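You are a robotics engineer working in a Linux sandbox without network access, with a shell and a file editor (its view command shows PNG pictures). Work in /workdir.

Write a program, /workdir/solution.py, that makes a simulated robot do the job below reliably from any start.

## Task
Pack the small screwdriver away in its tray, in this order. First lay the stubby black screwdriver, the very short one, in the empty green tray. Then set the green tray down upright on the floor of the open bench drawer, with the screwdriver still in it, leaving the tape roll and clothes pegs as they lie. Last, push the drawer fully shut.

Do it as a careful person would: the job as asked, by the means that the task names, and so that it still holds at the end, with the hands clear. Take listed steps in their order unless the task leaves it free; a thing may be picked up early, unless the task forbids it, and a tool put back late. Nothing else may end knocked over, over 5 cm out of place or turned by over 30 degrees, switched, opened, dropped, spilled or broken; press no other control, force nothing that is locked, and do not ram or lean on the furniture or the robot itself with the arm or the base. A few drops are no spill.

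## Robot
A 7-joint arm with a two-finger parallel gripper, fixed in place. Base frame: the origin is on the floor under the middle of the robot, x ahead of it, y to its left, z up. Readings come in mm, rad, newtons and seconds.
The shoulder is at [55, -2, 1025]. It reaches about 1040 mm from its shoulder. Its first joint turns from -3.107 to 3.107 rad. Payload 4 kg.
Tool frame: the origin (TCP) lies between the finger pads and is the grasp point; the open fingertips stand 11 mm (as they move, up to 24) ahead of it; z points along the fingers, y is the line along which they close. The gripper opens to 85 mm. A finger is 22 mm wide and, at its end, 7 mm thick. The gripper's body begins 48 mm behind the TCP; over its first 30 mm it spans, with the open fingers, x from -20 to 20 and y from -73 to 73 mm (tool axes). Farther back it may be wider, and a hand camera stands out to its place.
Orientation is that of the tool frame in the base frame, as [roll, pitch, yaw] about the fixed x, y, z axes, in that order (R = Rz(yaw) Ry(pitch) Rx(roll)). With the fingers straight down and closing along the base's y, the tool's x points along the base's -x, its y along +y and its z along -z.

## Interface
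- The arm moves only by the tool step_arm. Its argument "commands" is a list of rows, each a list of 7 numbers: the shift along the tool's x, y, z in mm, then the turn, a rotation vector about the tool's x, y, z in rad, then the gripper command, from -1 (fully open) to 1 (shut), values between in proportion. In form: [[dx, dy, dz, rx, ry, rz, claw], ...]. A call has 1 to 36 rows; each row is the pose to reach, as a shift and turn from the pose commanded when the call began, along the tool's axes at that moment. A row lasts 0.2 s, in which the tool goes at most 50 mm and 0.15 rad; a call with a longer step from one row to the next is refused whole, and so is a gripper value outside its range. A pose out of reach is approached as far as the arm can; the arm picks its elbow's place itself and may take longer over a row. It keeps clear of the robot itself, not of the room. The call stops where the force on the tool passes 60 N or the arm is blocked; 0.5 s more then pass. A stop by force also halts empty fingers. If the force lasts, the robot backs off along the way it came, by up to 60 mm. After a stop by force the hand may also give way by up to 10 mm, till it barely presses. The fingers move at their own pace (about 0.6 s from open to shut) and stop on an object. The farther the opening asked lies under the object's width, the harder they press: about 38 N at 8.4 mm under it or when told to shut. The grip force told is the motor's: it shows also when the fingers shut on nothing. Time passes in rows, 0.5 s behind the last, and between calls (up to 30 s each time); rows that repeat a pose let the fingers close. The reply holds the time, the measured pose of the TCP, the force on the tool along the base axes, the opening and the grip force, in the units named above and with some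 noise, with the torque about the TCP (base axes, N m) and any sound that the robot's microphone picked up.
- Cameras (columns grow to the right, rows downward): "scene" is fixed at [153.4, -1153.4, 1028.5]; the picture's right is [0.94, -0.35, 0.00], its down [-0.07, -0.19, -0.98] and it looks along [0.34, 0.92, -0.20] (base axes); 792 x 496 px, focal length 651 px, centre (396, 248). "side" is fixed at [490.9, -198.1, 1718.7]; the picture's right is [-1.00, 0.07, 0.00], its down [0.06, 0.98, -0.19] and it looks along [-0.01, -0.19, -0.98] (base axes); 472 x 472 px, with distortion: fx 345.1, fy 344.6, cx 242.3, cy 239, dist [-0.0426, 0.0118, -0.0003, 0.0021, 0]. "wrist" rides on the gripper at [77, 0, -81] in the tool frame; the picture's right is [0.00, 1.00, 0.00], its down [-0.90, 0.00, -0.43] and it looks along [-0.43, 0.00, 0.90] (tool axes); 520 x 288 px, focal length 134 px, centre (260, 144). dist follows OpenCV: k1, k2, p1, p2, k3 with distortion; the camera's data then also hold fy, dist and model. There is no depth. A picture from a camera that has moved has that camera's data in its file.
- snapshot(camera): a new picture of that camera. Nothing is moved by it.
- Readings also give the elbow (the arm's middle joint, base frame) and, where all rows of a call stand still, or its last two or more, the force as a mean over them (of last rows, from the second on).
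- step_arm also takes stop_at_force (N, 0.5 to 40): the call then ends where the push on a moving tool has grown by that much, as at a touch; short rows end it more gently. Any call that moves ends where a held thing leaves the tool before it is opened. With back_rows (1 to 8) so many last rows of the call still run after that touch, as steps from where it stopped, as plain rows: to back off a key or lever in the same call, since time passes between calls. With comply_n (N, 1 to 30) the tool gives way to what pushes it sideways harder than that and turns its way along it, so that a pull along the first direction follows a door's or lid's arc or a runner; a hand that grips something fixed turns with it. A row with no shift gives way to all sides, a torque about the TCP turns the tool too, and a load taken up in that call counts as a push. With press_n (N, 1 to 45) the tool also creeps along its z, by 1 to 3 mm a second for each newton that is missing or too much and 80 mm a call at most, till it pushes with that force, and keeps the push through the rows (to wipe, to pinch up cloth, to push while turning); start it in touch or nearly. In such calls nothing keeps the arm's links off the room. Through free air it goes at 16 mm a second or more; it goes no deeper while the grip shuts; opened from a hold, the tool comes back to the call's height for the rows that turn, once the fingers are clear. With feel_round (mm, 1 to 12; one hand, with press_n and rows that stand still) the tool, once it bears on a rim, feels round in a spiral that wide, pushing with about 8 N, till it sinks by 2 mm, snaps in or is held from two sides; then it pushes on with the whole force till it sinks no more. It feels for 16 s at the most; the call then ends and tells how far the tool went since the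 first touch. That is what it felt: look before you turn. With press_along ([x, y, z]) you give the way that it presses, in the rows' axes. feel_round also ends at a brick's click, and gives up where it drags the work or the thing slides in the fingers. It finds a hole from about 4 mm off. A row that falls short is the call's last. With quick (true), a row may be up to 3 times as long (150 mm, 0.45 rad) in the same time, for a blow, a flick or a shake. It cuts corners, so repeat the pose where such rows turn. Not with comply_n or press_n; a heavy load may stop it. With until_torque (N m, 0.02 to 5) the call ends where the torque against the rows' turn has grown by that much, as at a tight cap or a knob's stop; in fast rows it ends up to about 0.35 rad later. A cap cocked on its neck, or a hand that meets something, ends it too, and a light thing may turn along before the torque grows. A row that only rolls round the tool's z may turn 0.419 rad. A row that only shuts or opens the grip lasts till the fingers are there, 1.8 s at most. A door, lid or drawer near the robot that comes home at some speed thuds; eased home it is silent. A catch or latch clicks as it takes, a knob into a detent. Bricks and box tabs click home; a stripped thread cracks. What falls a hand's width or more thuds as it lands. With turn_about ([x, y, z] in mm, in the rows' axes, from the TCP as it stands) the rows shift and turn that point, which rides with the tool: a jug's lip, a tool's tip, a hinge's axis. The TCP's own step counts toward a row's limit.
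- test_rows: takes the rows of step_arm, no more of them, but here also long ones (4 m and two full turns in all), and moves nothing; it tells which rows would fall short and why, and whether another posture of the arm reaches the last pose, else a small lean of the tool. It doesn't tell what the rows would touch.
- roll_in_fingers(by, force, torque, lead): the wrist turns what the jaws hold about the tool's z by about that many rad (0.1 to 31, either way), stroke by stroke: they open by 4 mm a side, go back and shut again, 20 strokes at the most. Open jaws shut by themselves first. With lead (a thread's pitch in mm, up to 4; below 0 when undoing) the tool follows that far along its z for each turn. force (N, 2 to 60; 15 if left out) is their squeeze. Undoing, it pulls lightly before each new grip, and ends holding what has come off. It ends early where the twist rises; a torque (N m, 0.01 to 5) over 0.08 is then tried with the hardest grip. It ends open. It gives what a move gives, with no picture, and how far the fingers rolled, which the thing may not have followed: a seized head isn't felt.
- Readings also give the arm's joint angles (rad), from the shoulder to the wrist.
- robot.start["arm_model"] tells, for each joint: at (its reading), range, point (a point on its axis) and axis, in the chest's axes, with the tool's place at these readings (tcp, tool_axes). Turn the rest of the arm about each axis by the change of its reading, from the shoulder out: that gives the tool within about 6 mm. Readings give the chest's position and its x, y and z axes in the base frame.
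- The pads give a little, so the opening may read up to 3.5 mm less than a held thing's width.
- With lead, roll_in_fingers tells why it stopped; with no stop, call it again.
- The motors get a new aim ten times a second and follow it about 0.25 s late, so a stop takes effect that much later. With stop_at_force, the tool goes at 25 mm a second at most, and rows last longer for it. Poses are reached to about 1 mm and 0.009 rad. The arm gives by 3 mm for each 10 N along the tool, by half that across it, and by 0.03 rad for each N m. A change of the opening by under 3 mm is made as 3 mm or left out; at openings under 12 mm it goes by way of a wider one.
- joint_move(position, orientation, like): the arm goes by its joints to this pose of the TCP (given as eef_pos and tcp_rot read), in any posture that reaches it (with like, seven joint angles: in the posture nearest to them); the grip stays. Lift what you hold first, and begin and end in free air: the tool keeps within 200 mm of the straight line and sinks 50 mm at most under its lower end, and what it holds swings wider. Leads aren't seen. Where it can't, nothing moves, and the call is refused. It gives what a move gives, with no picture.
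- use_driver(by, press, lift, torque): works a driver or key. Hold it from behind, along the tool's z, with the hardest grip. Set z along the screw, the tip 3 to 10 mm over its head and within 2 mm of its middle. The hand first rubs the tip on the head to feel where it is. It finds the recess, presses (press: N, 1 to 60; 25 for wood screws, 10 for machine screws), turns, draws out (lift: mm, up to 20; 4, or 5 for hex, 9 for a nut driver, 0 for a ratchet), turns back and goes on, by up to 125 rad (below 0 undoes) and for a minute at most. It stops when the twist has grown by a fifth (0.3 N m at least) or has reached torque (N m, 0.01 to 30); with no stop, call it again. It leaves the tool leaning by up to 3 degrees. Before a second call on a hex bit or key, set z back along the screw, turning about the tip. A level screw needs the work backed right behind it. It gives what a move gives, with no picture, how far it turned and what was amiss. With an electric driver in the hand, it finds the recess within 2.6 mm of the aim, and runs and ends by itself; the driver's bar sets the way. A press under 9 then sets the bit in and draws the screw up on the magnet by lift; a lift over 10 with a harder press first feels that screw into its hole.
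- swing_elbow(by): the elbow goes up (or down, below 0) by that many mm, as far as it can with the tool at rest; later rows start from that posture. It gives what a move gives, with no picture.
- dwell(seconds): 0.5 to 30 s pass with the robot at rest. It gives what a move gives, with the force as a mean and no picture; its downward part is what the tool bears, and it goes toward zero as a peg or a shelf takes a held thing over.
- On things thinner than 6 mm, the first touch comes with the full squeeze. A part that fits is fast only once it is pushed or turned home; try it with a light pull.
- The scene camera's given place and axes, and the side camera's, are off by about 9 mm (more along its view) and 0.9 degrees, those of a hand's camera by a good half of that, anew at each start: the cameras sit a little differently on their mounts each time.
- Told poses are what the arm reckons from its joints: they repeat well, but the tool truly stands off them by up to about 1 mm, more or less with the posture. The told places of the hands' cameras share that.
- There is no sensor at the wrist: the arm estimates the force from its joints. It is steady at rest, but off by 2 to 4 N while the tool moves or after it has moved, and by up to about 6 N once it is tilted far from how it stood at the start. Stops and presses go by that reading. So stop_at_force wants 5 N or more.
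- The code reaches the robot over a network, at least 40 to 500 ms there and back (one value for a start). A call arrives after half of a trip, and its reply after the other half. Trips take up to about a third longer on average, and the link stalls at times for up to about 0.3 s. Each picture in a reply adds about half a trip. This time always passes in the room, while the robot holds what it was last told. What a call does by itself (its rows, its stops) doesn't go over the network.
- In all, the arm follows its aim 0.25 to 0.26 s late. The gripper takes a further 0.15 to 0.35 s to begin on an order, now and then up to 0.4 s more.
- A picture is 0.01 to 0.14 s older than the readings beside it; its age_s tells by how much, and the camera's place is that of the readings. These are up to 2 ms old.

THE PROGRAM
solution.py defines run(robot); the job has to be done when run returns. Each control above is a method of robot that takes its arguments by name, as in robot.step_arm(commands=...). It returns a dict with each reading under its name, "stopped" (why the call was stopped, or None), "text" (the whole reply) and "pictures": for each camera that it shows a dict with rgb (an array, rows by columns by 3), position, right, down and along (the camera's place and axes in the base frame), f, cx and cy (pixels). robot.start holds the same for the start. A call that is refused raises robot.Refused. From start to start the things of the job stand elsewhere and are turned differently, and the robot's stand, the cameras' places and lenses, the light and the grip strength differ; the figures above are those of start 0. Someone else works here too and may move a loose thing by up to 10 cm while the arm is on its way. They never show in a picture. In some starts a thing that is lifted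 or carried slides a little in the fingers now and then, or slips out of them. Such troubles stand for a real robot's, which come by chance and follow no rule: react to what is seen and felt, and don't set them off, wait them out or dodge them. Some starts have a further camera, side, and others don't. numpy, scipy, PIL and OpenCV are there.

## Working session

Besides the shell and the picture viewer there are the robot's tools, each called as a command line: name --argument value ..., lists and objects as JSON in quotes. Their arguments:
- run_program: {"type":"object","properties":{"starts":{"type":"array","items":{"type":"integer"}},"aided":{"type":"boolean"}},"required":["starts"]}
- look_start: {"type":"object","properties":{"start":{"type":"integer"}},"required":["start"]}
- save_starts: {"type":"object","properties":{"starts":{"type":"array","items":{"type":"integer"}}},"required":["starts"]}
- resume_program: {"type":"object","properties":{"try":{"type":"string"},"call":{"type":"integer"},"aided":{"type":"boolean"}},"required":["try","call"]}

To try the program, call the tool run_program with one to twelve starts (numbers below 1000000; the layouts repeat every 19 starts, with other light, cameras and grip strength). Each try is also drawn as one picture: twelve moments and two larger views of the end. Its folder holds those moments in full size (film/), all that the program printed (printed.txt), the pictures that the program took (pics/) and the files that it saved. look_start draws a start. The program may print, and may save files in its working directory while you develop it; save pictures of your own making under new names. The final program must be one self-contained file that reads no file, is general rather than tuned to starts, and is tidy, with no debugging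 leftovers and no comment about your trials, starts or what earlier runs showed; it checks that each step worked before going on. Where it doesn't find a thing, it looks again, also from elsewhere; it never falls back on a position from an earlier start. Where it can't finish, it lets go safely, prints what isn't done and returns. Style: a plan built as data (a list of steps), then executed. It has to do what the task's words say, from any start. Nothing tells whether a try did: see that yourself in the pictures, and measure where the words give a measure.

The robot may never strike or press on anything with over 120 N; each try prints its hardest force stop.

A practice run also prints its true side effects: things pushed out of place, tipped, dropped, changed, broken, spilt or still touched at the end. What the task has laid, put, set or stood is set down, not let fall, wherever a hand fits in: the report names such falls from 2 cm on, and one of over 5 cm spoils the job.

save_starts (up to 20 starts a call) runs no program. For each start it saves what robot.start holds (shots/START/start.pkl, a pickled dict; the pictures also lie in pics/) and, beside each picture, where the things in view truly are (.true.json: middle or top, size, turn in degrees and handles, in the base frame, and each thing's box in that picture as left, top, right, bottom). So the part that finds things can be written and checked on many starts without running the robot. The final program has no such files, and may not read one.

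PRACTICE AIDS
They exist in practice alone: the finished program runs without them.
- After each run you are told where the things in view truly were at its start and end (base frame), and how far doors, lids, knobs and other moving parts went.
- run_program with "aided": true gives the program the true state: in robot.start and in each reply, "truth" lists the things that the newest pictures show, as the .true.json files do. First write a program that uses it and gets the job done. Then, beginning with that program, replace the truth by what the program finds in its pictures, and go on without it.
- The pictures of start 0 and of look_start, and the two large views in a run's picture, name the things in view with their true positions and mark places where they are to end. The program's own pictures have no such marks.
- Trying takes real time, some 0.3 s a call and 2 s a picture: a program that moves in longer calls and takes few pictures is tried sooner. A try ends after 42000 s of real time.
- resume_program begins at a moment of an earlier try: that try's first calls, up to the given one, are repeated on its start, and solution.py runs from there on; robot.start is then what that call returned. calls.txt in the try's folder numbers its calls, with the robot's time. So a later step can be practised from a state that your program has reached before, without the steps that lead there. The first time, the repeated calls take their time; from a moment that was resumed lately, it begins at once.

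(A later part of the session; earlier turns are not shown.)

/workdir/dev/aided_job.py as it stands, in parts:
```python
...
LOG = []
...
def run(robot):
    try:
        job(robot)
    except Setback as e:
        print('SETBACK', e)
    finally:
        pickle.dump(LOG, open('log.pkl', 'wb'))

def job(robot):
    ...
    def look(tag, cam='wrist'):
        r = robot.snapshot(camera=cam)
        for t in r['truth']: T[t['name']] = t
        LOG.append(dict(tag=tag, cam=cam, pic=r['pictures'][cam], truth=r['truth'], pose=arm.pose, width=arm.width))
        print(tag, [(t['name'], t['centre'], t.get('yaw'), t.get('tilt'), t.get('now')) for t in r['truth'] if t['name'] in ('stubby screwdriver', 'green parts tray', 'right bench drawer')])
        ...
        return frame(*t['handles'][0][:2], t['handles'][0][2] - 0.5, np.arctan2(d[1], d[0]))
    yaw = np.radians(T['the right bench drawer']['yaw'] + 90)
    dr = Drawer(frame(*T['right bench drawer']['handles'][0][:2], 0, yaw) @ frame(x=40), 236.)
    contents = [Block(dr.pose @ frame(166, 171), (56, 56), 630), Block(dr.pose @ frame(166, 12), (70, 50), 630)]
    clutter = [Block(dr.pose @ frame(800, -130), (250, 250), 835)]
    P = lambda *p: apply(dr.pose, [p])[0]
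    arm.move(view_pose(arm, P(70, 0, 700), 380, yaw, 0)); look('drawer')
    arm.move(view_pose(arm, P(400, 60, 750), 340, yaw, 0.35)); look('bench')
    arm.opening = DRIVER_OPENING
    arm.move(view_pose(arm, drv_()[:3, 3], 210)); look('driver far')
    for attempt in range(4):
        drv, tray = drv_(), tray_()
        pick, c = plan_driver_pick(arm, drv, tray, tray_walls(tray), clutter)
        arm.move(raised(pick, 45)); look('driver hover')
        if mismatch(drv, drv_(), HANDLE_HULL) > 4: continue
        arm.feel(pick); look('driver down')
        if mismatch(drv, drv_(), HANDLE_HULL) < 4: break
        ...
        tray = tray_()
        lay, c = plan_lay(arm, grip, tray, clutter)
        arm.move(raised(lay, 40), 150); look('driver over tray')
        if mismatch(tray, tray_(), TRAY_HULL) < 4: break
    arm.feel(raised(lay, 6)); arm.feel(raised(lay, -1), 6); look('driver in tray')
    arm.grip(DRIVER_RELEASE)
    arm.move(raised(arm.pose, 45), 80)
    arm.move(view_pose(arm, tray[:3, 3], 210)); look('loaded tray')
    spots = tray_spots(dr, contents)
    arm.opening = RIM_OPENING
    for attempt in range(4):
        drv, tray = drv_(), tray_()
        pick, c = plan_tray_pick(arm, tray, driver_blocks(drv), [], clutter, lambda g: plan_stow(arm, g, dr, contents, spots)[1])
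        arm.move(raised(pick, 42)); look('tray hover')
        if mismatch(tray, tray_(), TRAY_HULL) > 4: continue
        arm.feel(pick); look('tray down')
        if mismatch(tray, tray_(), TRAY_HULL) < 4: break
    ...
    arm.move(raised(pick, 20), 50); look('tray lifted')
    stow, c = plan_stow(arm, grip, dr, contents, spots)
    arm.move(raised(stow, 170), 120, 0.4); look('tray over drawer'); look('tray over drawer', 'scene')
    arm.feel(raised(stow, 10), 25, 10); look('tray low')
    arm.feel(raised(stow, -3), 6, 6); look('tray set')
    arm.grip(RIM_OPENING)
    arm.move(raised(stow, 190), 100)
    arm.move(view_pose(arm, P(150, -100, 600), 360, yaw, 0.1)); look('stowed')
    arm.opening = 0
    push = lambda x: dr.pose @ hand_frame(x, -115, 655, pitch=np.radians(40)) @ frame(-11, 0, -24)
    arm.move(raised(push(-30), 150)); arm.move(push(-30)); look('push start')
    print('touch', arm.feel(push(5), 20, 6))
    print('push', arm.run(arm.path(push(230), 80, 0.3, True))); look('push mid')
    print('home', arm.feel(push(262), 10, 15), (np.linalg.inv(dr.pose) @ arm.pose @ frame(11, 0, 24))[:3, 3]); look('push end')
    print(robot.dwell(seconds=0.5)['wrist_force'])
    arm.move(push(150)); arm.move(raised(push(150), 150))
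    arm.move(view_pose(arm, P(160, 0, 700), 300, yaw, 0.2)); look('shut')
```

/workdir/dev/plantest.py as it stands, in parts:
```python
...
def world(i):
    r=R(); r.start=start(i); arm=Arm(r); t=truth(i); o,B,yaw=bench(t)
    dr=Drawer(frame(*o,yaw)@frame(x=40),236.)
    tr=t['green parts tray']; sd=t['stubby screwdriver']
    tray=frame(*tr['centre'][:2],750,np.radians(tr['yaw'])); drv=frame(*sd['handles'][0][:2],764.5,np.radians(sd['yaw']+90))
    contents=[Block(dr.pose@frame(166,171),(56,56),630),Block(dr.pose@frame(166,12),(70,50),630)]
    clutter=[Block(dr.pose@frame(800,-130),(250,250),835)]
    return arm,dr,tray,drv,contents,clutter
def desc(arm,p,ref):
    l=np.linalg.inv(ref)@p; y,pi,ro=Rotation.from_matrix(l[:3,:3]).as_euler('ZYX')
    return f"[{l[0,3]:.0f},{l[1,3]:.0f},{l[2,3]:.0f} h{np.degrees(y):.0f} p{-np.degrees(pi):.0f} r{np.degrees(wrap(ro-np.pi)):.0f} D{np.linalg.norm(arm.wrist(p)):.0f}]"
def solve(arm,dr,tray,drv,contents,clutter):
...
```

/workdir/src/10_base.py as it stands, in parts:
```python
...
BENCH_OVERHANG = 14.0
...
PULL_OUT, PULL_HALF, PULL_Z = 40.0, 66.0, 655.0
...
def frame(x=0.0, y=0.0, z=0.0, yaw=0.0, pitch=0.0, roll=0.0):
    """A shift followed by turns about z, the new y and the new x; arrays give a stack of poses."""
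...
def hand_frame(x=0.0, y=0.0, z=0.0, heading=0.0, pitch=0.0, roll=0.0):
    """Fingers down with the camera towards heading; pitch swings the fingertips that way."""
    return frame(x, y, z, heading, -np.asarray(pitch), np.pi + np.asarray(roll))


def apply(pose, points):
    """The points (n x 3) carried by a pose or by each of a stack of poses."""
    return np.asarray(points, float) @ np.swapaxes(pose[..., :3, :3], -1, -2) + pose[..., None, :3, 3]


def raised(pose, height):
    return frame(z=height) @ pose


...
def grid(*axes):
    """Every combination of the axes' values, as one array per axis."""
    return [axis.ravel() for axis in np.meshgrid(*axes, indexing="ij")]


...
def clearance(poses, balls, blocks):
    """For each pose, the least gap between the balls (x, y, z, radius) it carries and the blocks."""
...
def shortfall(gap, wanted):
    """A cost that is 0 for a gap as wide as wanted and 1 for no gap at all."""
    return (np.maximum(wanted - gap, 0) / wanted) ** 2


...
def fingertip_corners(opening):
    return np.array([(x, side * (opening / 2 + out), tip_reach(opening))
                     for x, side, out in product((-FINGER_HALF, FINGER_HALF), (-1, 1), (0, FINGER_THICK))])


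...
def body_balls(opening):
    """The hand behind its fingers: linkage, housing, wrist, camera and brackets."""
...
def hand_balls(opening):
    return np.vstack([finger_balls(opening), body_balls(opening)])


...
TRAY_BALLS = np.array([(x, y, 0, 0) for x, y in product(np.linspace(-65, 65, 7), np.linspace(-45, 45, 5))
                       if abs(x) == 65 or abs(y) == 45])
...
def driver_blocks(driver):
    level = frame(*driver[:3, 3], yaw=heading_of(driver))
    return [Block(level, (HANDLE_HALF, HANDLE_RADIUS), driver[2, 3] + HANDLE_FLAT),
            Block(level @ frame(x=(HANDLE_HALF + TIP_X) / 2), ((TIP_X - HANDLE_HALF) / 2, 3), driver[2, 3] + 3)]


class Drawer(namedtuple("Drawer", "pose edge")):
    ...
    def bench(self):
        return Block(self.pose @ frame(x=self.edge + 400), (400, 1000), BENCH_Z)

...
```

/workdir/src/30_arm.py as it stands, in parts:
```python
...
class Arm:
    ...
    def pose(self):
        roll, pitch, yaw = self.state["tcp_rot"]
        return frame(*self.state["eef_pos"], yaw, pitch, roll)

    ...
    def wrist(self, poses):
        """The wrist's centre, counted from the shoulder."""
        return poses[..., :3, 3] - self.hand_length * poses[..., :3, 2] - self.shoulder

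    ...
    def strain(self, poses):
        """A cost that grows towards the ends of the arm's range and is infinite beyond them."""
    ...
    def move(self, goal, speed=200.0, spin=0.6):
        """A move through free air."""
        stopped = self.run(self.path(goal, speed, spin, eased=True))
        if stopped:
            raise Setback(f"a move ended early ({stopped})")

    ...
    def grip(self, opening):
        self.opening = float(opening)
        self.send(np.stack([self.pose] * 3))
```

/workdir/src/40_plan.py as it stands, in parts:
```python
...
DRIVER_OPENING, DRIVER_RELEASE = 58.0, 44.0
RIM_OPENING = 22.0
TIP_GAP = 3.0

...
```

run_program --starts '[0,6]' --aided true

```text
start 0: the program ran to its end; ended at 30 s after 16 calls; force stops 0; side effects: none; picture: runs/004_start0/film.png
truly, at the start (base frame, mm): stubby screwdriver middle [652.0, -150.0, 765.0], turned -90.0 degrees; the green parts tray top [694.0, -521.0, 753.0], turned 117.0 degrees; green parts tray middle [694.0, -521.0, 762.0], turned 117.0 degrees; the right bench drawer top [490.0, -371.0, 600.0], turned -90.0 degrees; right bench drawer middle [484.0, -371.0, 623.0], slid to 250.0 (shut 0.0, open 330.0)
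truly, at the end (base frame, mm): stubby screwdriver middle [730.0, -138.0, 765.0], turned 93.0 degrees; the green parts tray top [694.0, -521.0, 753.0], turned 117.0 degrees; green parts tray middle [694.0, -521.0, 762.0], turned 117.0 degrees; the right bench drawer top [490.0, -371.0, 600.0], turned -90.0 degrees; right bench drawer middle [484.0, -371.0, 623.0], slid to 250.0 (shut 0.0, open 330.0); cross-head screw middle [874.0, 124.0, 758.0], turned 174.0 degrees; masking tape middle [470.0, -200.0, 612.0], turned -90.0 degrees; cross-head screw middle [863.0, 150.0, 758.0], turned -82.0 degrees; cross-head screw middle [901.0, 127.0, 758.0], turned -54.0 degrees; red screw tray middle [880.0, 160.0, 762.0], turned -90.0 degrees; cross-head screw middle [868.0, 174.0, 758.0], turned -126.0 degrees; cross-head screw middle [892.0, 168.0, 758.0], turned 140.0 degrees; cross-head screw middle [863.0, 192.0, 758.0], turned -114.0 degrees; jaw of the yellow spare peg middle [521.0, -372.0, 615.0], turned to -0.0 degrees (shut 0.0, open 22.0); clothes peg middle [519.0, -368.0, 601.0], turned -70.0 degrees; jaw of the red spare peg middle [470.0, -362.0, 615.0], turned to -0.0 degrees (shut 0.0, open 22.0)
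truly, parts that move: right bench drawer slides from 0 (shut) to 330 (open) mm: 250 at the start, 250 to 250 on the way, 250 at the end; jaw of the blue spare peg turns from 0 (shut) to 22 (open) degrees: -0 at the start, -0 to -0 on the way, -0 at the end; jaw of the red spare peg turns from 0 (shut) to 22 (open) degrees: -0 at the start, -0 to -0 on the way, -0 at the end; jaw of the yellow spare peg turns from 0 (shut) to 22 (open) degrees: -0 at the start, -0 to -0 on the way, -0 at the end
rewdriver', [652.0, -150.0, 765.0], -90.0, 90, None), ('green parts tray', [694.0, -521.0, 762.0], 117.0, 0, None), ('right bench drawer', [484.0, -371.0, 623.0], None, None, 250.0)]
   t13.0 n9 err [ 0.4  0.6 -0.2] F [-0.4, 0.4, -0.5] w 85.1 0.1 q [-1.1  0.6 -0.6  1.5  0.1  0.8  0.6]  
bench [('stubby screwdriver', [652.0, -150.0, 765.0], -90.0, 90, None), ('green parts tray', [694.0, -521.0, 762.0], 117.0, 0, None), ('right bench drawer', [484.0, -371.0, 623.0], None, None, 250.0)]
   t16.4 n9 err [-0.3 -0.7  0.3] F [-0.1, 0.7, 0.3] w 58.0 0.0 q [-0.3  0.5 -0.1  2.1  0.2  0.2 -0.2]  
driver far [('stubby screwdriver', [652.0, -150.0, 765.0], -90.0, 90, None), ('green parts tray', [694.0, -521.0, 762.0], 117.0, 0, None), ('right bench drawer', [484.0, -371.0, 623.0], None, None, 250.0)]
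   t18.8 n4 err [ 0.1 -0.1 -0.8] F [2.2, 0.4, 0.3] w 58.0 0.0 q [-0.6  0.7 -0.3  1.9  0.3  0.1  0.1]  
driver hover [('stubby screwdriver', [711.0, -100.0, 765.0], -89.0, 90, None), ('green parts tray', [694.0, -521.0, 762.0], 117.0, 0, None), ('right bench drawer', [484.0, -371.0, 623.0], None, None, 250.0)]
   t21.0 n3 err [0.5 0.4 0.4] F [2.3, 1.2, -0.2] w 58.0 0.0 q [-0.4  0.8 -0.2  1.7  0.3  0.2 -0. ]  
driver hover [('stubby screwdriver', [711.0, -100.0, 765.0], -89.0, 90, None), ('green parts tray', [694.0, -521.0, 762.0], 117.0, 0, None), ('right bench drawer', [484.0, -371.0, 623.0], None, None, 250.0)]
   t24.5 n10 err [ 0.5 -0.4  0.2] F [0.3, -1.3, 0.5] w 58.3 0.1 q [-0.3  0.8 -0.2  1.7  0.3  0.1 -0. ]  
driver down [('stubby screwdriver', [711.0, -100.0, 765.0], -89.0, 90, None), ('green parts tray', [694.0, -521.0, 762.0], 117.0, 0, None), ('right bench drawer', [484.0, -371.0, 623.0], None, None, 250.0)]
   t27.3 n3 err [0.1 0.2 0. ] F [1.1, -0.5, 0.7] w 34.0 38.0 q [-0.3  0.8 -0.2  1.7  0.3  0.1 -0. ]  ['mean force: [1.17, -0.58, 0.59]']
driver gripped [('stubby screwdriver', [711.0, -100.0, 765.0], -90.0, 90, None), ('green parts tray', [694.0, -521.0, 762.0], 117.0, 0, None), ('right bench drawer', [484.0, -371.0, 623.0], None, None, 250.0)]
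   t29.9 n4 err [-0.2 -0.3 -0. ] F [1.2, 1.1, 0.0] w 0.0 29.9 q [-0.4  0.8 -0.2  1.7  0.3  0.2 -0. ] stopped in row 4: the held thing left the tool; the commanded pose is now the measured one ['heard: thud', 'stopped in row 4: the held thing left the tool; the commanded pose is now the measured one']
SETBACK a move ended early (stopped in row 4: the held thing left the tool; the commanded pose is now the measured one)

start 6: the program ran to its end; ended at 107 s after 58 calls; force stops 0; side effects: none; picture: runs/004_start6/film.png
truly, at the start (base frame, mm): stubby screwdriver middle [703.0, 550.0, 765.0], turned -90.0 degrees; the green parts tray top [825.0, 122.0, 753.0], turned -77.0 degrees; green parts tray middle [825.0, 122.0, 762.0], turned -77.0 degrees; the right bench drawer top [540.0, 329.0, 600.0], turned -90.0 degrees; right bench drawer middle [535.0, 329.0, 623.0], slid to 250.0 (shut 0.0, open 330.0)
truly, at the end (base frame, mm): stubby screwdriver middle [771.0, 201.0, 619.0], turned -173.0 degrees; green parts tray middle [770.0, 203.0, 612.0], turned -105.0 degrees; right bench drawer middle [785.0, 329.0, 623.0], slid to -0.0 (shut 0.0, open 330.0); jaw of the blue spare peg middle [720.0, 348.0, 615.0], turned to -0.0 degrees (shut 0.0, open 22.0); jaw of the red spare peg middle [770.0, 338.0, 615.0], turned to -0.0 degrees (shut 0.0, open 22.0)
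truly, parts that move: right bench drawer slides from 0 (shut) to 330 (open) mm: 250 at the start, -0 to 250 on the way, -0 at the end; jaw of the blue spare peg turns from 0 (shut) to 22 (open) degrees: -0 at the start, -0 to -0 on the way, -0 at the end; jaw of the red spare peg turns from 0 (shut) to 22 (open) degrees: -0 at the start, -0 to -0 on the way, -0 at the end; jaw of the yellow spare peg turns from 0 (shut) to 22 (open) degrees: -0 at the start, -0 to -0 on the way, -0 at the end; left front armrest thread slides from 0 (shut) to 0 (open) mm: -0 at the start, -0 to -0 on the way, -0 at the end; tilt tension knob turns from 0 (shut) to 1080 (open) degrees: 360 at the start, 360 to 360 on the way, 360 at the end; tilt housing turns from 0 (shut) to 14 (open) degrees: -0 at the start, -0 to -0 on the way, -0 at the end
0.1] F [0.2, 0.2, -1.1] w 0.0 27.1 q [ 0.6  1.7 -0.9  2.5 -1.  -2.  -0.1]  
push start [('stubby screwdriver', [521.0, 201.0, 619.0], -173.0, 90, None), ('green parts tray', [520.0, 204.0, 612.0], -105.0, 0, None), ('right bench drawer', [535.0, 329.0, 623.0], None, None, 250.0)]
   t90.1 n9 err [-4.2  0.3  0.1] F [-0.8, 0.5, -0.8] w 0.0 27.2 q [ 0.6  1.5 -0.7  2.5 -1.  -1.7 -0.1] stopped in row 9: the force on the tool changed by as much as was asked; the commanded pose now lies on the row's line, as far along as the tool got ["stopped in row 9: the force on the tool changed by as much as was asked; the commanded pose now lies on the row's line, as far along as the tool got"]
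touch stopped in row 9: the force on the tool changed by as much as was asked; the commanded pose now lies on the row's line, as far along as the tool got
   t95.2 n22 err [-5.8 -0.1 -1. ] F [-8.3, -1.0, 1.5] w 0.0 23.6 q [ 0.2  1.2 -0.6  2.1 -0.8 -1.1  0.5]  
push None
push mid [('stubby screwdriver', [744.0, 201.0, 619.0], -173.0, 90, None), ('green parts tray', [744.0, 203.0, 612.0], -105.0, 0, None), ('right bench drawer', [758.0, 329.0, 623.0], None, None, 26.2)]
   t100.1 n19 err [-11.6  -0.6   0.2] F [-0.7, 0.3, -0.3] w 0.0 27.5 q [ 0.2  1.2 -0.6  2.  -0.8 -1.   0.6] stopped in row 19: the force on the tool changed by as much as was asked; the commanded pose now lies on the row's line, as far along as the tool got ['heard: thud', "stopped in row 19: the force on the tool changed by as much as was asked; the commanded pose now lies on the row's line, as far along as the tool got"]
home stopped in row 19: the force on the tool changed by as much as was asked; the commanded pose now lies on the row's line, as far along as the tool got [ 250.3 -115.6  655.1]
push end [('stubby screwdriver', [771.0, 201.0, 619.0], -173.0, 90, None), ('green parts tray', [770.0, 203.0, 612.0], -105.0, 0, None), ('right bench drawer', [785.0, 329.0, 623.0], None, None, -0.0)]
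[-3.2, -0.1, -0.6]
   t103.1 n4 err [ 0.9 -0.1 -0.1] F [-0.4, -0.3, -0.8] w 0.0 27.6 q [ 0.3  1.3 -0.6  2.2 -0.8 -1.3  0.3]  
   t105.0 n6 err [-0.4 -0.1 -0.2] F [-0.5, 0.4, 0.6] w 0.0 27.7 q [ 0.2  0.8 -0.8  2.3 -1.1 -1.1  0.6]  
   t106.8 n6 err [ 0.4 -0.1 -0.1] F [0.4, 0.8, -0.5] w 0.0 27.1 q [ 0.3  0.7 -1.   1.9 -1.9 -1.1  1.2]  
shut [('stubby screwdriver', [771.0, 201.0, 619.0], -173.0, 90, None), ('green parts tray', [770.0, 203.0, 612.0], -105.0, 0, None), ('right bench drawer', [785.0, 329.0, 623.0], None, None, -0.0)]
```

```bash
cd /workdir && cut -c1-260 runs/004_start6/printed.txt | head -52; cat runs/004_start0/calls.txt | tail -5
```

```text
   t5.2 n23 err [ 0.5 -0.2  0.3] F [1.2, 0.7, -0.5] w 85.2 0.1 q [ 1.1  0.2  0.3  1.8 -0.2  0.9  0.4]  
   t9.3 n17 err [0.2 0.4 0.4] F [-1.3, 0.6, -0.1] w 85.2 0.0 q [ 1.5  0.3  0.6  1.9  0.3  0.7 -1.1]  
drawer [('stubby screwdriver', [703.0, 550.0, 765.0], -90.0, 90, None), ('green parts tray', [825.0, 122.0, 762.0], -77.0, 0, None), ('right bench drawer', [535.0, 329.0, 623.0], None, None, 250.0)]
   t12.1 n9 err [0.2 0.3 0.5] F [1.8, 1.0, 0.0] w 85.2 0.0 q [ 1.   0.7  0.5  1.2 -0.   0.9 -0.7]  
bench [('stubby screwdriver', [703.0, 550.0, 765.0], -90.0, 90, None), ('green parts tray', [825.0, 122.0, 762.0], -77.0, 0, None), ('right bench drawer', [535.0, 329.0, 623.0], None, None, 250.0)]
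   t15.0 n10 err [-0.8 -0.1  0.4] F [1.6, 0.8, -1.5] w 57.9 0.1 q [ 0.7  0.9  0.   1.1 -0.1  0.7  0. ]  
driver far [('stubby screwdriver', [703.0, 550.0, 765.0], -90.0, 90, None), ('green parts tray', [825.0, 122.0, 762.0], -77.0, 0, None), ('right bench drawer', [535.0, 329.0, 623.0], None, None, 250.0)]
   t18.0 n9 err [-0.   0.3 -0.7] F [0.0, -0.3, 0.5] w 57.9 0.0 q [ 0.9  1.2  0.3  0.7 -0.2  0.8 -0.7]  
driver hover [('stubby screwdriver', [795.0, 582.0, 765.0], -88.0, 90, None), ('green parts tray', [825.0, 122.0, 762.0], -77.0, 0, None), ('right bench drawer', [535.0, 329.0, 623.0], None, None, 250.0)]
   t20.3 n6 err [-0.2 -0.5  1.1] F [0.3, 0.5, -1.0] w 57.9 0.0 q [ 0.8  1.2  0.3  0.8 -0.1  0.4 -0.5]  
driver hover [('stubby screwdriver', [795.0, 582.0, 765.0], -88.0, 90, None), ('green parts tray', [825.0, 122.0, 762.0], -77.0, 0, None), ('right bench drawer', [535.0, 329.0, 623.0], None, None, 250.0)]
   t23.3 n10 err [0.5 0.9 0. ] F [-0.7, -0.2, -0.2] w 57.9 0.0 q [ 0.8  1.3  0.3  0.7 -0.1  0.3 -0.5]  
driver down [('stubby screwdriver', [795.0, 582.0, 765.0], -88.0, 90, None), ('green parts tray', [825.0, 122.0, 762.0], -77.0, 0, None), ('right bench drawer', [535.0, 329.0, 623.0], None, None, 250.0)]
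   t25.3 n3 err [0.4 0.1 2.7] F [-0.7, 0.8, 2.6] w 33.9 33.7 q [ 0.8  1.3  0.3  0.8 -0.1  0.3 -0.5]  ['mean force: [-0.69, 0.24, 1.64]']
driver gripped [('stubby screwdriver', [794.0, 587.0, 766.0], -75.0, 90, None), ('green parts tray', [825.0, 122.0, 762.0], -77.0, 0, None), ('right bench drawer', [535.0, 329.0, 623.0], None, None, 250.0)]
   t27.0 n4 err [-0.1 -0.  -3.2] F [-0.4, 0.9, -0.6] w 33.9 33.6 q [ 0.8  1.2  0.3  0.7 -0.1  0.4 -0.5]  
driver lifted [('stubby screwdriver', [793.0, 586.0, 801.0], -74.0, 89, None), ('green parts tray', [825.0, 122.0, 762.0], -77.0, 0, None), ('right bench drawer', [535.0, 329.0, 623.0], None, None, 250.0)]
   t32.4 n22 err [-1.7 -0.5 -0.1] F [-1.3, 0.2, 0.6] w 33.9 33.3 q [ 0.8  1.3  1.   0.8 -0.2  1.  -1.3]  
driver over tray [('stubby screwdriver', [828.0, 122.0, 808.0], -146.0, 89, None), ('green parts tray', [825.0, 122.0, 762.0], -77.0, 0, None), ('right bench drawer', [535.0, 329.0, 623.0], None, None, 250.0)]
   t34.8 n7 err [-0.6 -0.1 -0.3] F [-1.9, 0.8, -0.6] w 33.9 33.4 q [ 0.7  1.4  0.9  0.8 -0.2  1.  -1.3]  
   t36.6 n6 err [0.4 0.4 2.7] F [-2.3, 1.1, 3.9] w 33.6 32.4 q [ 0.7  1.4  0.9  0.8 -0.2  1.  -1.3]  
driver in tray [('stubby screwdriver', [831.0, 123.0, 770.0], -145.0, 90, None), ('green parts tray', [825.0, 122.0, 762.0], -77.0, 0, None), ('right bench drawer', [535.0, 329.0, 623.0], None, None, 250.0)]
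   t39.0 n3 err [-0.1  0.  -0.1] F [-1.7, 0.6, 0.1] w 44.1 0.1 q [ 0.7  1.4  0.9  0.8 -0.2  1.  -1.3]  ['mean force: [-1.64, 0.69, 0.19]']
   t40.7 n5 err [-0.5  0.2 -2.1] F [-0.7, 0.5, 0.1] w 44.1 0.0 q [ 0.7  1.3  0.9  0.8 -0.2  1.  -1.3]  
   t44.2 n14 err [ 0.4 -0.6  0. ] F [0.7, 0.0, -2.1] w 44.1 0.0 q [ 0.2  0.8  0.1  1.4 -0.1  0.5  0.1]  
loaded tray [('stubby screwdriver', [827.0, 120.0, 769.0], -145.0, 90, None), ('green parts tray', [825.0, 122.0, 762.0], -77.0, 0, None), ('right bench drawer', [535.0, 329.0, 623.0], None, None, 250.0)]
   t46.6 n4 err [ 0.2 -0.1 -1. ] F [0.3, 0.2, -0.3] w 21.9 0.0 q [ 0.   1.1 -0.   0.8 -0.1  0.9  0.2]  
tray hover [('stubby screwdriver', [827.0, 120.0, 769.0], -145.0, 90, None), ('green parts tray', [825.0, 122.0, 762.0], -77.0, 0, None), ('right bench drawer', [535.0, 329.0, 623.0], None, None, 250.0)]
   t49.3 n9 err [1.  0.4 1.8] F [-0.3, -0.6, 0.9] w 21.9 0.0 q [ 0.1  1.1  0.   0.9 -0.1  0.8  0.2]  
tray down [('stubby screwdriver', [827.0, 120.0, 769.0], -145.0, 90, None), ('green parts tray', [825.0, 122.0, 762.0], -77.0, 0, None), ('right bench drawer', [535.0, 329.0, 623.0], None, None, 250.0)]
   t51.3 n3 err [-0.5 -0.3 -1. ] F [-0.7, -0.7, 0.5] w 2.7 28.8 q [ 0.1  1.1 -0.   0.9 -0.1  0.8  0.2]  ['mean force: [-0.47, -0.65, 0.76]']
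tray gripped [('stubby screwdriver', [827.0, 120.0, 769.0], -145.0, 90, None), ('green parts tray', [825.0, 122.0, 763.0], -77.0, 0, None), ('right bench drawer', [535.0, 329.0, 623.0], None, None, 250.0)]
   t52.9 n3 err [-0.4  0.   0.4] F [0.4, 0.0, -1.5] w 2.7 28.9 q [ 0.1  1.1  0.   0.9 -0.1  0.8  0.2]  
tray lifted [('stubby screwdriver', [826.0, 120.0, 787.0], -145.0, 91, None), ('green parts tray', [824.0, 122.0, 781.0], -77.0, 1, None), ('right bench drawer', [535.0, 329.0, 623.0], None, None, 250.0)]
   t58.3 n22 err [-0.7 -1.   1. ] F [0.4, 0.1, -0.8] w 2.7 29.0 q [ 0.8  0.6  0.5  2.1 -0.2  0.2 -0.5]  
tray over drawer [('stubby screwdriver', [519.0, 200.0, 789.0], -173.0, 90, None), ('green parts tray', [519.0, 202.0, 783.0], -105.0, 1, None), ('right bench drawer', [535.0, 329.0, 623.0], None, None, 250.0)]
tray over drawer [('stubby screwdriver', [519.0, 200.0, 789.0], -173.0, 90, None), ('green parts tray', [519.0, 202.0, 783.0], -105.0, 1, None), ('right bench drawer', [535.0, 329.0, 623.0], None, None, 250.0)]
   t66.2 n33 err [ 0.5 -0.5 -0.5] F [-0.7, -0.1, -1.4] w 2.7 28.4 q [ 0.7  1.   0.2  2.1 -0.3 -0.2 -0.6]  
tray low [('stubby screwdriver', [520.0, 200.0, 628.0], -173.0, 91, None), ('green parts tray', [519.0, 202.0, 622.0], -105.0, 1, None), ('right bench drawer', [535.0, 329.0, 623.0], None, None, 250.0)]
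   t69.3 n11 err [1.2 0.3 2.7] F [0.5, -0.3, 3.4] w 2.7 28.2 q [ 0.7  1.1  0.2  2.1 -0.2 -0.2 -0.6]  
tray set [('stubby screwdriver', [521.0, 201.0, 619.0], -173.0, 90, None), ('green parts tray', [520.0, 204.0, 613.0], -105.0, 0, None), ('right bench drawer', [535.0, 329.0, 623.0], None, None, 250.0)]
   t71.7 n3 err [0. 0. 0.] F [0.5, -0.3, -1.4] w 21.9 0.1 q [ 0.7  1.1  0.2  2.1 -0.2 -0.2 -0.6]  ['mean force: [0.43, -0.44, -1.37]']
   t75.5 n15 err [-0.7 -0.1 -2.2] F [-0.6, 0.1, 0.2] w 21.9 0.0 q [ 0.9  0.6  0.5  2.1 -0.2  0.3 -0.5]  
   t77.1 n5 err [-0.1  0.2  0.3] F [1.6, 0.1, -0.3] w 21.9 0.1 q [ 1.3  0.5  0.7  2.2 -0.1  0.2 -0.6]  
stowed [('stubby screwdriver', [521.0, 201.0, 619.0], -173.0, 90, None), ('green parts tray', [520.0, 204.0, 612.0], -105.0, 0, None), ('right bench drawer', [535.0, 329.0, 623.0], None, None, 250.0)]
   t78.9 n6 err [45.8  4.9 12.1] F [-0.1, 0.4, 0.7] w 0.0 27.2 q [ 1.7  0.6  0.9  2.5 -0.3 -0.2 -0.8]  ['out of reach, approached as far as the arm can: row 4 (row 4: joint 4 at its end (1 is at the shoulder); short by 11.0 mm and 0.017 rad)']
   t87.1 n7 err [-0.6 -0.4  0.1] F [0.2, 0.2, -1.1] w 0.0 27.1 q [ 0.6  1.7 -0.9  2.5 -1.  -2.  -0.1]  
push start [('stubby screwdriver', [521.0, 201.0, 619.0], -173.0, 90, None), ('green parts tray', [520.0, 204.0, 612.0], -105.0, 0, None), ('right bench drawer', [535.0, 329.0, 623.0], None, None, 250.0)]
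   t90.1 n9 err [-4.2  0.3  0.1] F [-0.8, 0.5, -0.8] w 0.0 27.2 q [ 0.6  1.5 -0.7  2.5 -1.  -1.7 -0.1] stopped in row 9: the force on the tool changed by as much as was asked; the commanded pose now lies on the row's line, as far along as the tool got ["stoppe
touch stopped in row 9: the force on the tool changed by as much as was asked; the commanded pose now lies on the row's line, as far along as the tool got
   t95.2 n22 err [-5.8 -0.1 -1. ] F [-8.3, -1.0, 1.5] w 0.0 23.6 q [ 0.2  1.2 -0.6  2.1 -0.8 -1.1  0.5]  
push None
12 24.5 s step_arm
13 25.0 s snapshot
14 27.3 s step_arm
15 27.7 s snapshot
16 29.9 s step_arm
```

View /workdir/runs/004_start6/film.png

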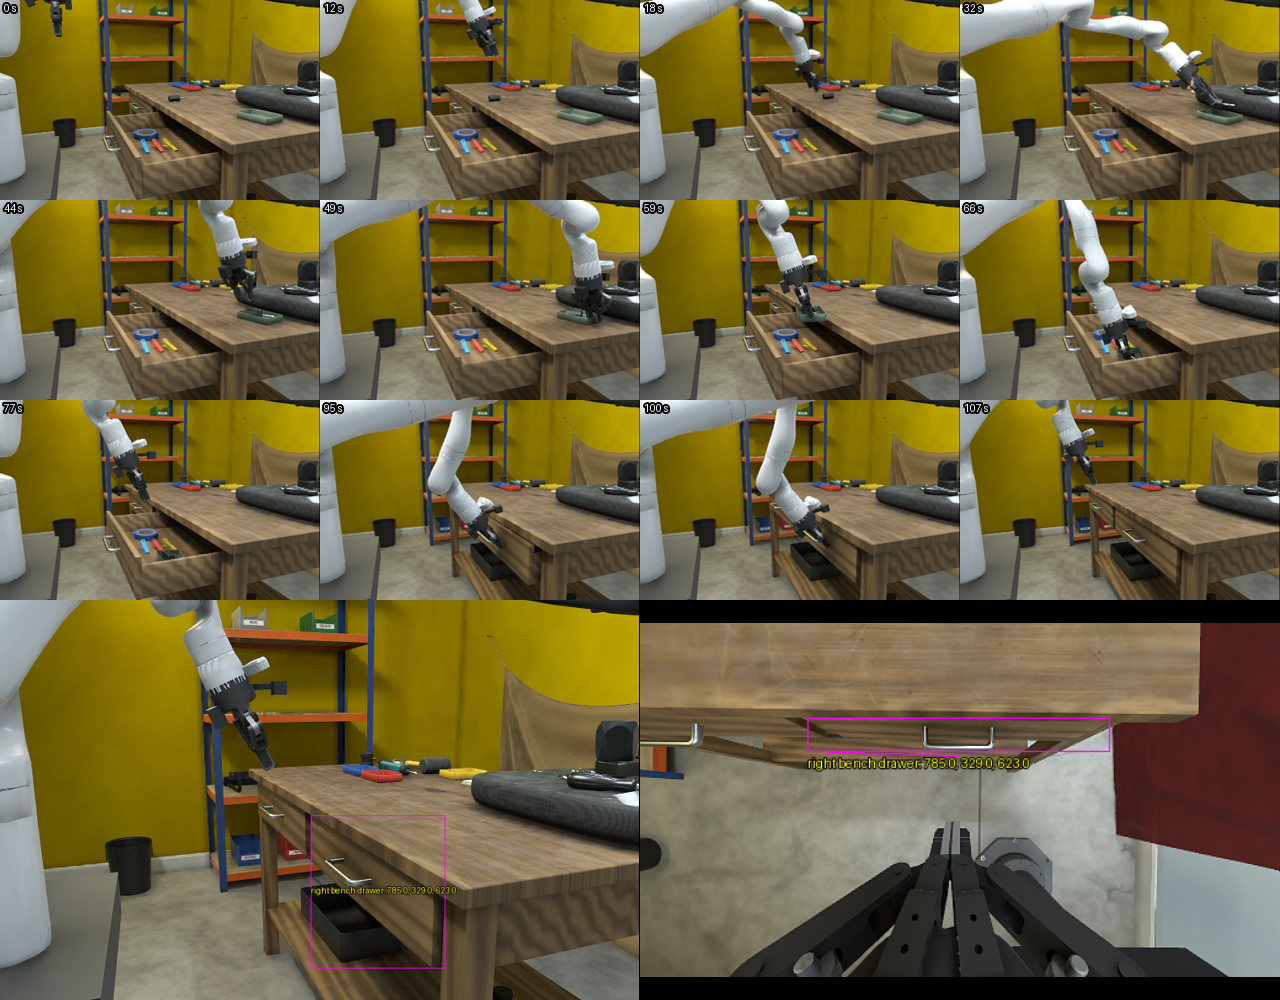

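View /workdir/runs/004_start0/film.png

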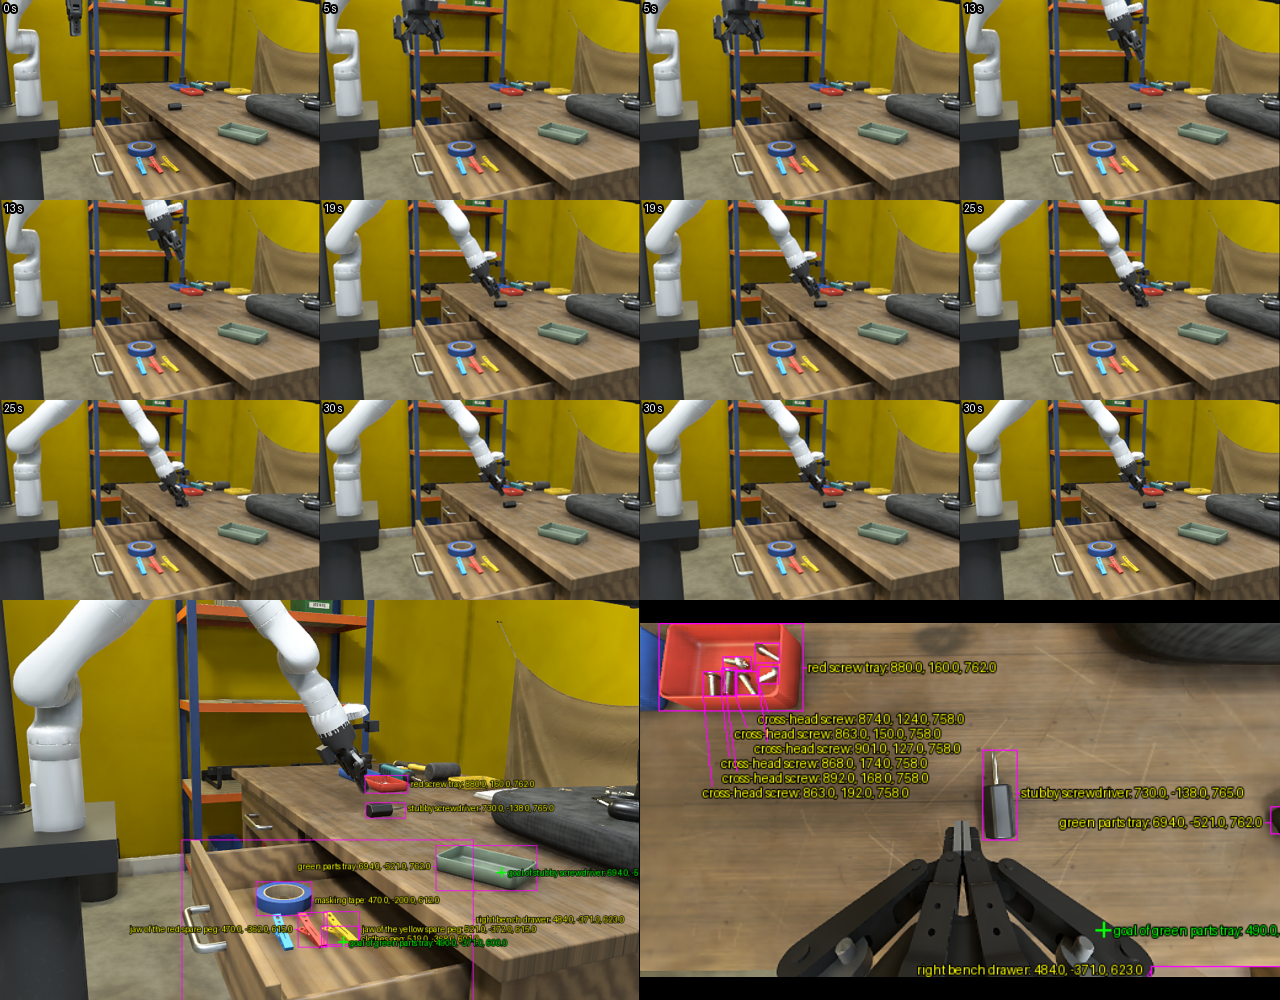

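```bash
cd /workdir && cat > dev/plantest2.py <<'E'
from plantest import *
rng=np.random.default_rng(0)
for i in range(19):
    arm,dr,tray,drv,contents,clutter=world(i)
    for which in 'dt':
      bad=0;n=0;cs=[]
      for a in np.arange(0,360,45):
        sh=frame(100*np.cos(np.radians(a)),100*np.sin(np.radians(a)))
        d2,t2=(sh@drv,tray) if which=='d' else (drv,sh@tray)
        u=(np.linalg.inv(dr.pose)@(d2 if which=='d' else t2))[0,3]
        if u<dr.edge+(20 if which=='d' else 45): continue
        if clearance(t2,TRAY_BALLS+[0,0,5,0],clutter+driver_blocks(d2))<5: continue
        s=solve(arm,dr,t2,d2,contents,clutter); n+=1
        if 'NO' in s: bad+=1; print('   ',i,which,a,round(np.hypot(*((d2 if which=='d' else t2)[:2,3]-[60,0]))),s[:150])
      print(i,which,bad,n)
E
cd dev && python3 plantest2.py | grep -v " 0 [0-9]$"
```

```text
    5 t 0 920 pick [-12,-4,17 h0 p35 r12 D487] lay [32,7,36 h174 p35 r22 D721] c8.5 NO TRAY PICK 0.5s
    5 t 45 902 pick [-12,-4,17 h0 p35 r12 D487] lay [32,7,36 h174 p35 r22 D714] c7.6 NO TRAY PICK 0.5s
5 t 2 5
    9 t 90 926 pick [-12,4,17 h0 p35 r-12 D447] lay [-32,7,36 h6 p35 r-22 D711] c7.5 NO TRAY PICK 0.4s
9 t 1 5
```

```bash
cd /workdir && cat >> src/40_plan.py <<'E'


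def plan_push(arm, drawer):
    """The pose in which the shut fingertips meet the drawer's face beside its handle."""
    y, heading, pitch = grid((-190, -150, -110, 110, 150, 190), np.radians((0, -15, 15, -30, 30)), np.radians((30, 35, 40, 45, 50)))
    axes = hand_frame(heading=heading, pitch=pitch)
    corners = apply(axes, fingertip_corners(0))
    lead = corners[np.arange(len(y)), corners[..., 0].argmax(-1)]
    local = frame(-lead[:, 0], y - lead[:, 1], PULL_Z - lead[:, 2]) @ axes
    travel = drawer.edge + BENCH_OVERHANG
    before, above, home = (drawer.pose @ frame(x, 0, z) @ local for x, z in ((-PUSH_RUN_UP, 0), (-PUSH_RUN_UP, 150), (travel, 0)))
    gap = np.minimum(clearance(home, body_balls(0), [drawer.bench()]), clearance(before, hand_balls(0), [STAND]))
    fold = np.linalg.norm(arm.wrist(above), axis=-1)
    cost = (arm.strain(before) + arm.strain(above) + arm.strain(home) + 3 * shortfall(gap, 15) + 3 * shortfall(fold - arm.NEAREST, 120)
            + (y / 250) ** 2 + (heading / 0.6) ** 2 + ((pitch - 0.7) / 0.3) ** 2)
    cost = np.where(gap > 3, cost, np.inf)
    return (drawer.pose @ local[cost.argmin()], cost.min())
E
sed -i 's/^TIP_GAP = 3.0/TIP_GAP = 3.0\nPUSH_RUN_UP = 25.0\nSTAND = Block(np.eye(4), (190, 190), 900)/' src/40_plan.py
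python3 - <<'E'
s=open('dev/aided_job.py').read()
a=s.index("    arm.opening = DRIVER_OPENING"); b=s.index("    spots = tray_spots"); c=s.index("    arm.opening = 0")
ind=lambda t:''.join('    '+l+'\n' for l in t.splitlines())
s=s[:a]+"    def one():\n"+ind(s[a:b])+"    def two():\n"+ind(s[b:c])+"""    for f in (one, two):
        for k in range(3):
            try:
                f(); break
            except Setback as e:
                print('SETBACK', e); arm.grip(40); arm.move(raised(arm.pose, 60 if arm.pose[2, 3] > 750 else 200)); look('after slip'); look('after slip', 'scene')
                if T['green parts tray']['centre'][2] < 700 or T['stubby screwdriver']['centre'][2] < 700: return
"""+s[c:]
s=s.replace("    push = lambda x: dr.pose @ hand_frame(x, -115, 655, pitch=np.radians(40)) @ frame(-11, 0, -24)\n","    touch, c = plan_push(arm, dr); print('push', c, (np.linalg.inv(dr.pose) @ touch)[:3].ravel())\n    push = lambda x: frame(*(x * dr.pose[:3, 0])) @ touch\n")
s=s.replace("(np.linalg.inv(dr.pose) @ arm.pose @ frame(11, 0, 24))[:3, 3]","(arm.pose - touch)[:3, 3] @ dr.pose[:3, :3]").replace("push(-30)","push(-25)")
s=s.replace("        pickle.dump(LOG, open('log.pkl', 'wb'))","        pickle.dump(LOG, open('log.pkl', 'wb'))\n        print('.' * 1500)")
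open('dev/aided_job.py','w').write(s)
E
cat src/10_base.py src/30_arm.py src/40_plan.py dev/aided_job.py > solution.py; cd dev; python3 -c "
from plantest import *
for i in range(19):
    arm,dr,*_=world(i); p,c=plan_push(arm,dr); print(i,desc(arm,p,dr.pose),round(c,2))
"
```

```text
0 [-25,-117,662 h0 p50 r0 D515] 0.62
1 [-25,-117,662 h0 p50 r0 D460] 0.62
2 [-25,-117,662 h0 p50 r0 D485] 0.62
3 [-25,-117,662 h0 p50 r0 D531] 0.62
4 [-25,-117,662 h0 p50 r0 D477] 0.62
5 [-25,-117,662 h0 p50 r0 D478] 0.62
6 [-25,103,662 h0 p50 r0 D463] 0.62
7 [-25,-117,662 h0 p50 r0 D460] 0.62
8 [-25,-117,662 h0 p50 r0 D522] 0.62
9 [-25,-117,662 h0 p50 r0 D460] 0.62
10 [-25,-117,662 h0 p50 r0 D525] 0.62
11 [-25,103,662 h0 p50 r0 D425] 0.7
12 [-25,-117,662 h0 p50 r0 D428] 0.66
13 [-25,-117,662 h0 p50 r0 D460] 0.62
14 [-25,-117,662 h0 p50 r0 D431] 0.66
15 [-25,-117,662 h0 p50 r0 D477] 0.62
16 [-25,-117,662 h0 p50 r0 D469] 0.62
17 [-25,-117,662 h0 p50 r0 D478] 0.62
18 [-26,-190,662 h15 p50 r0 D360] 3.78
```

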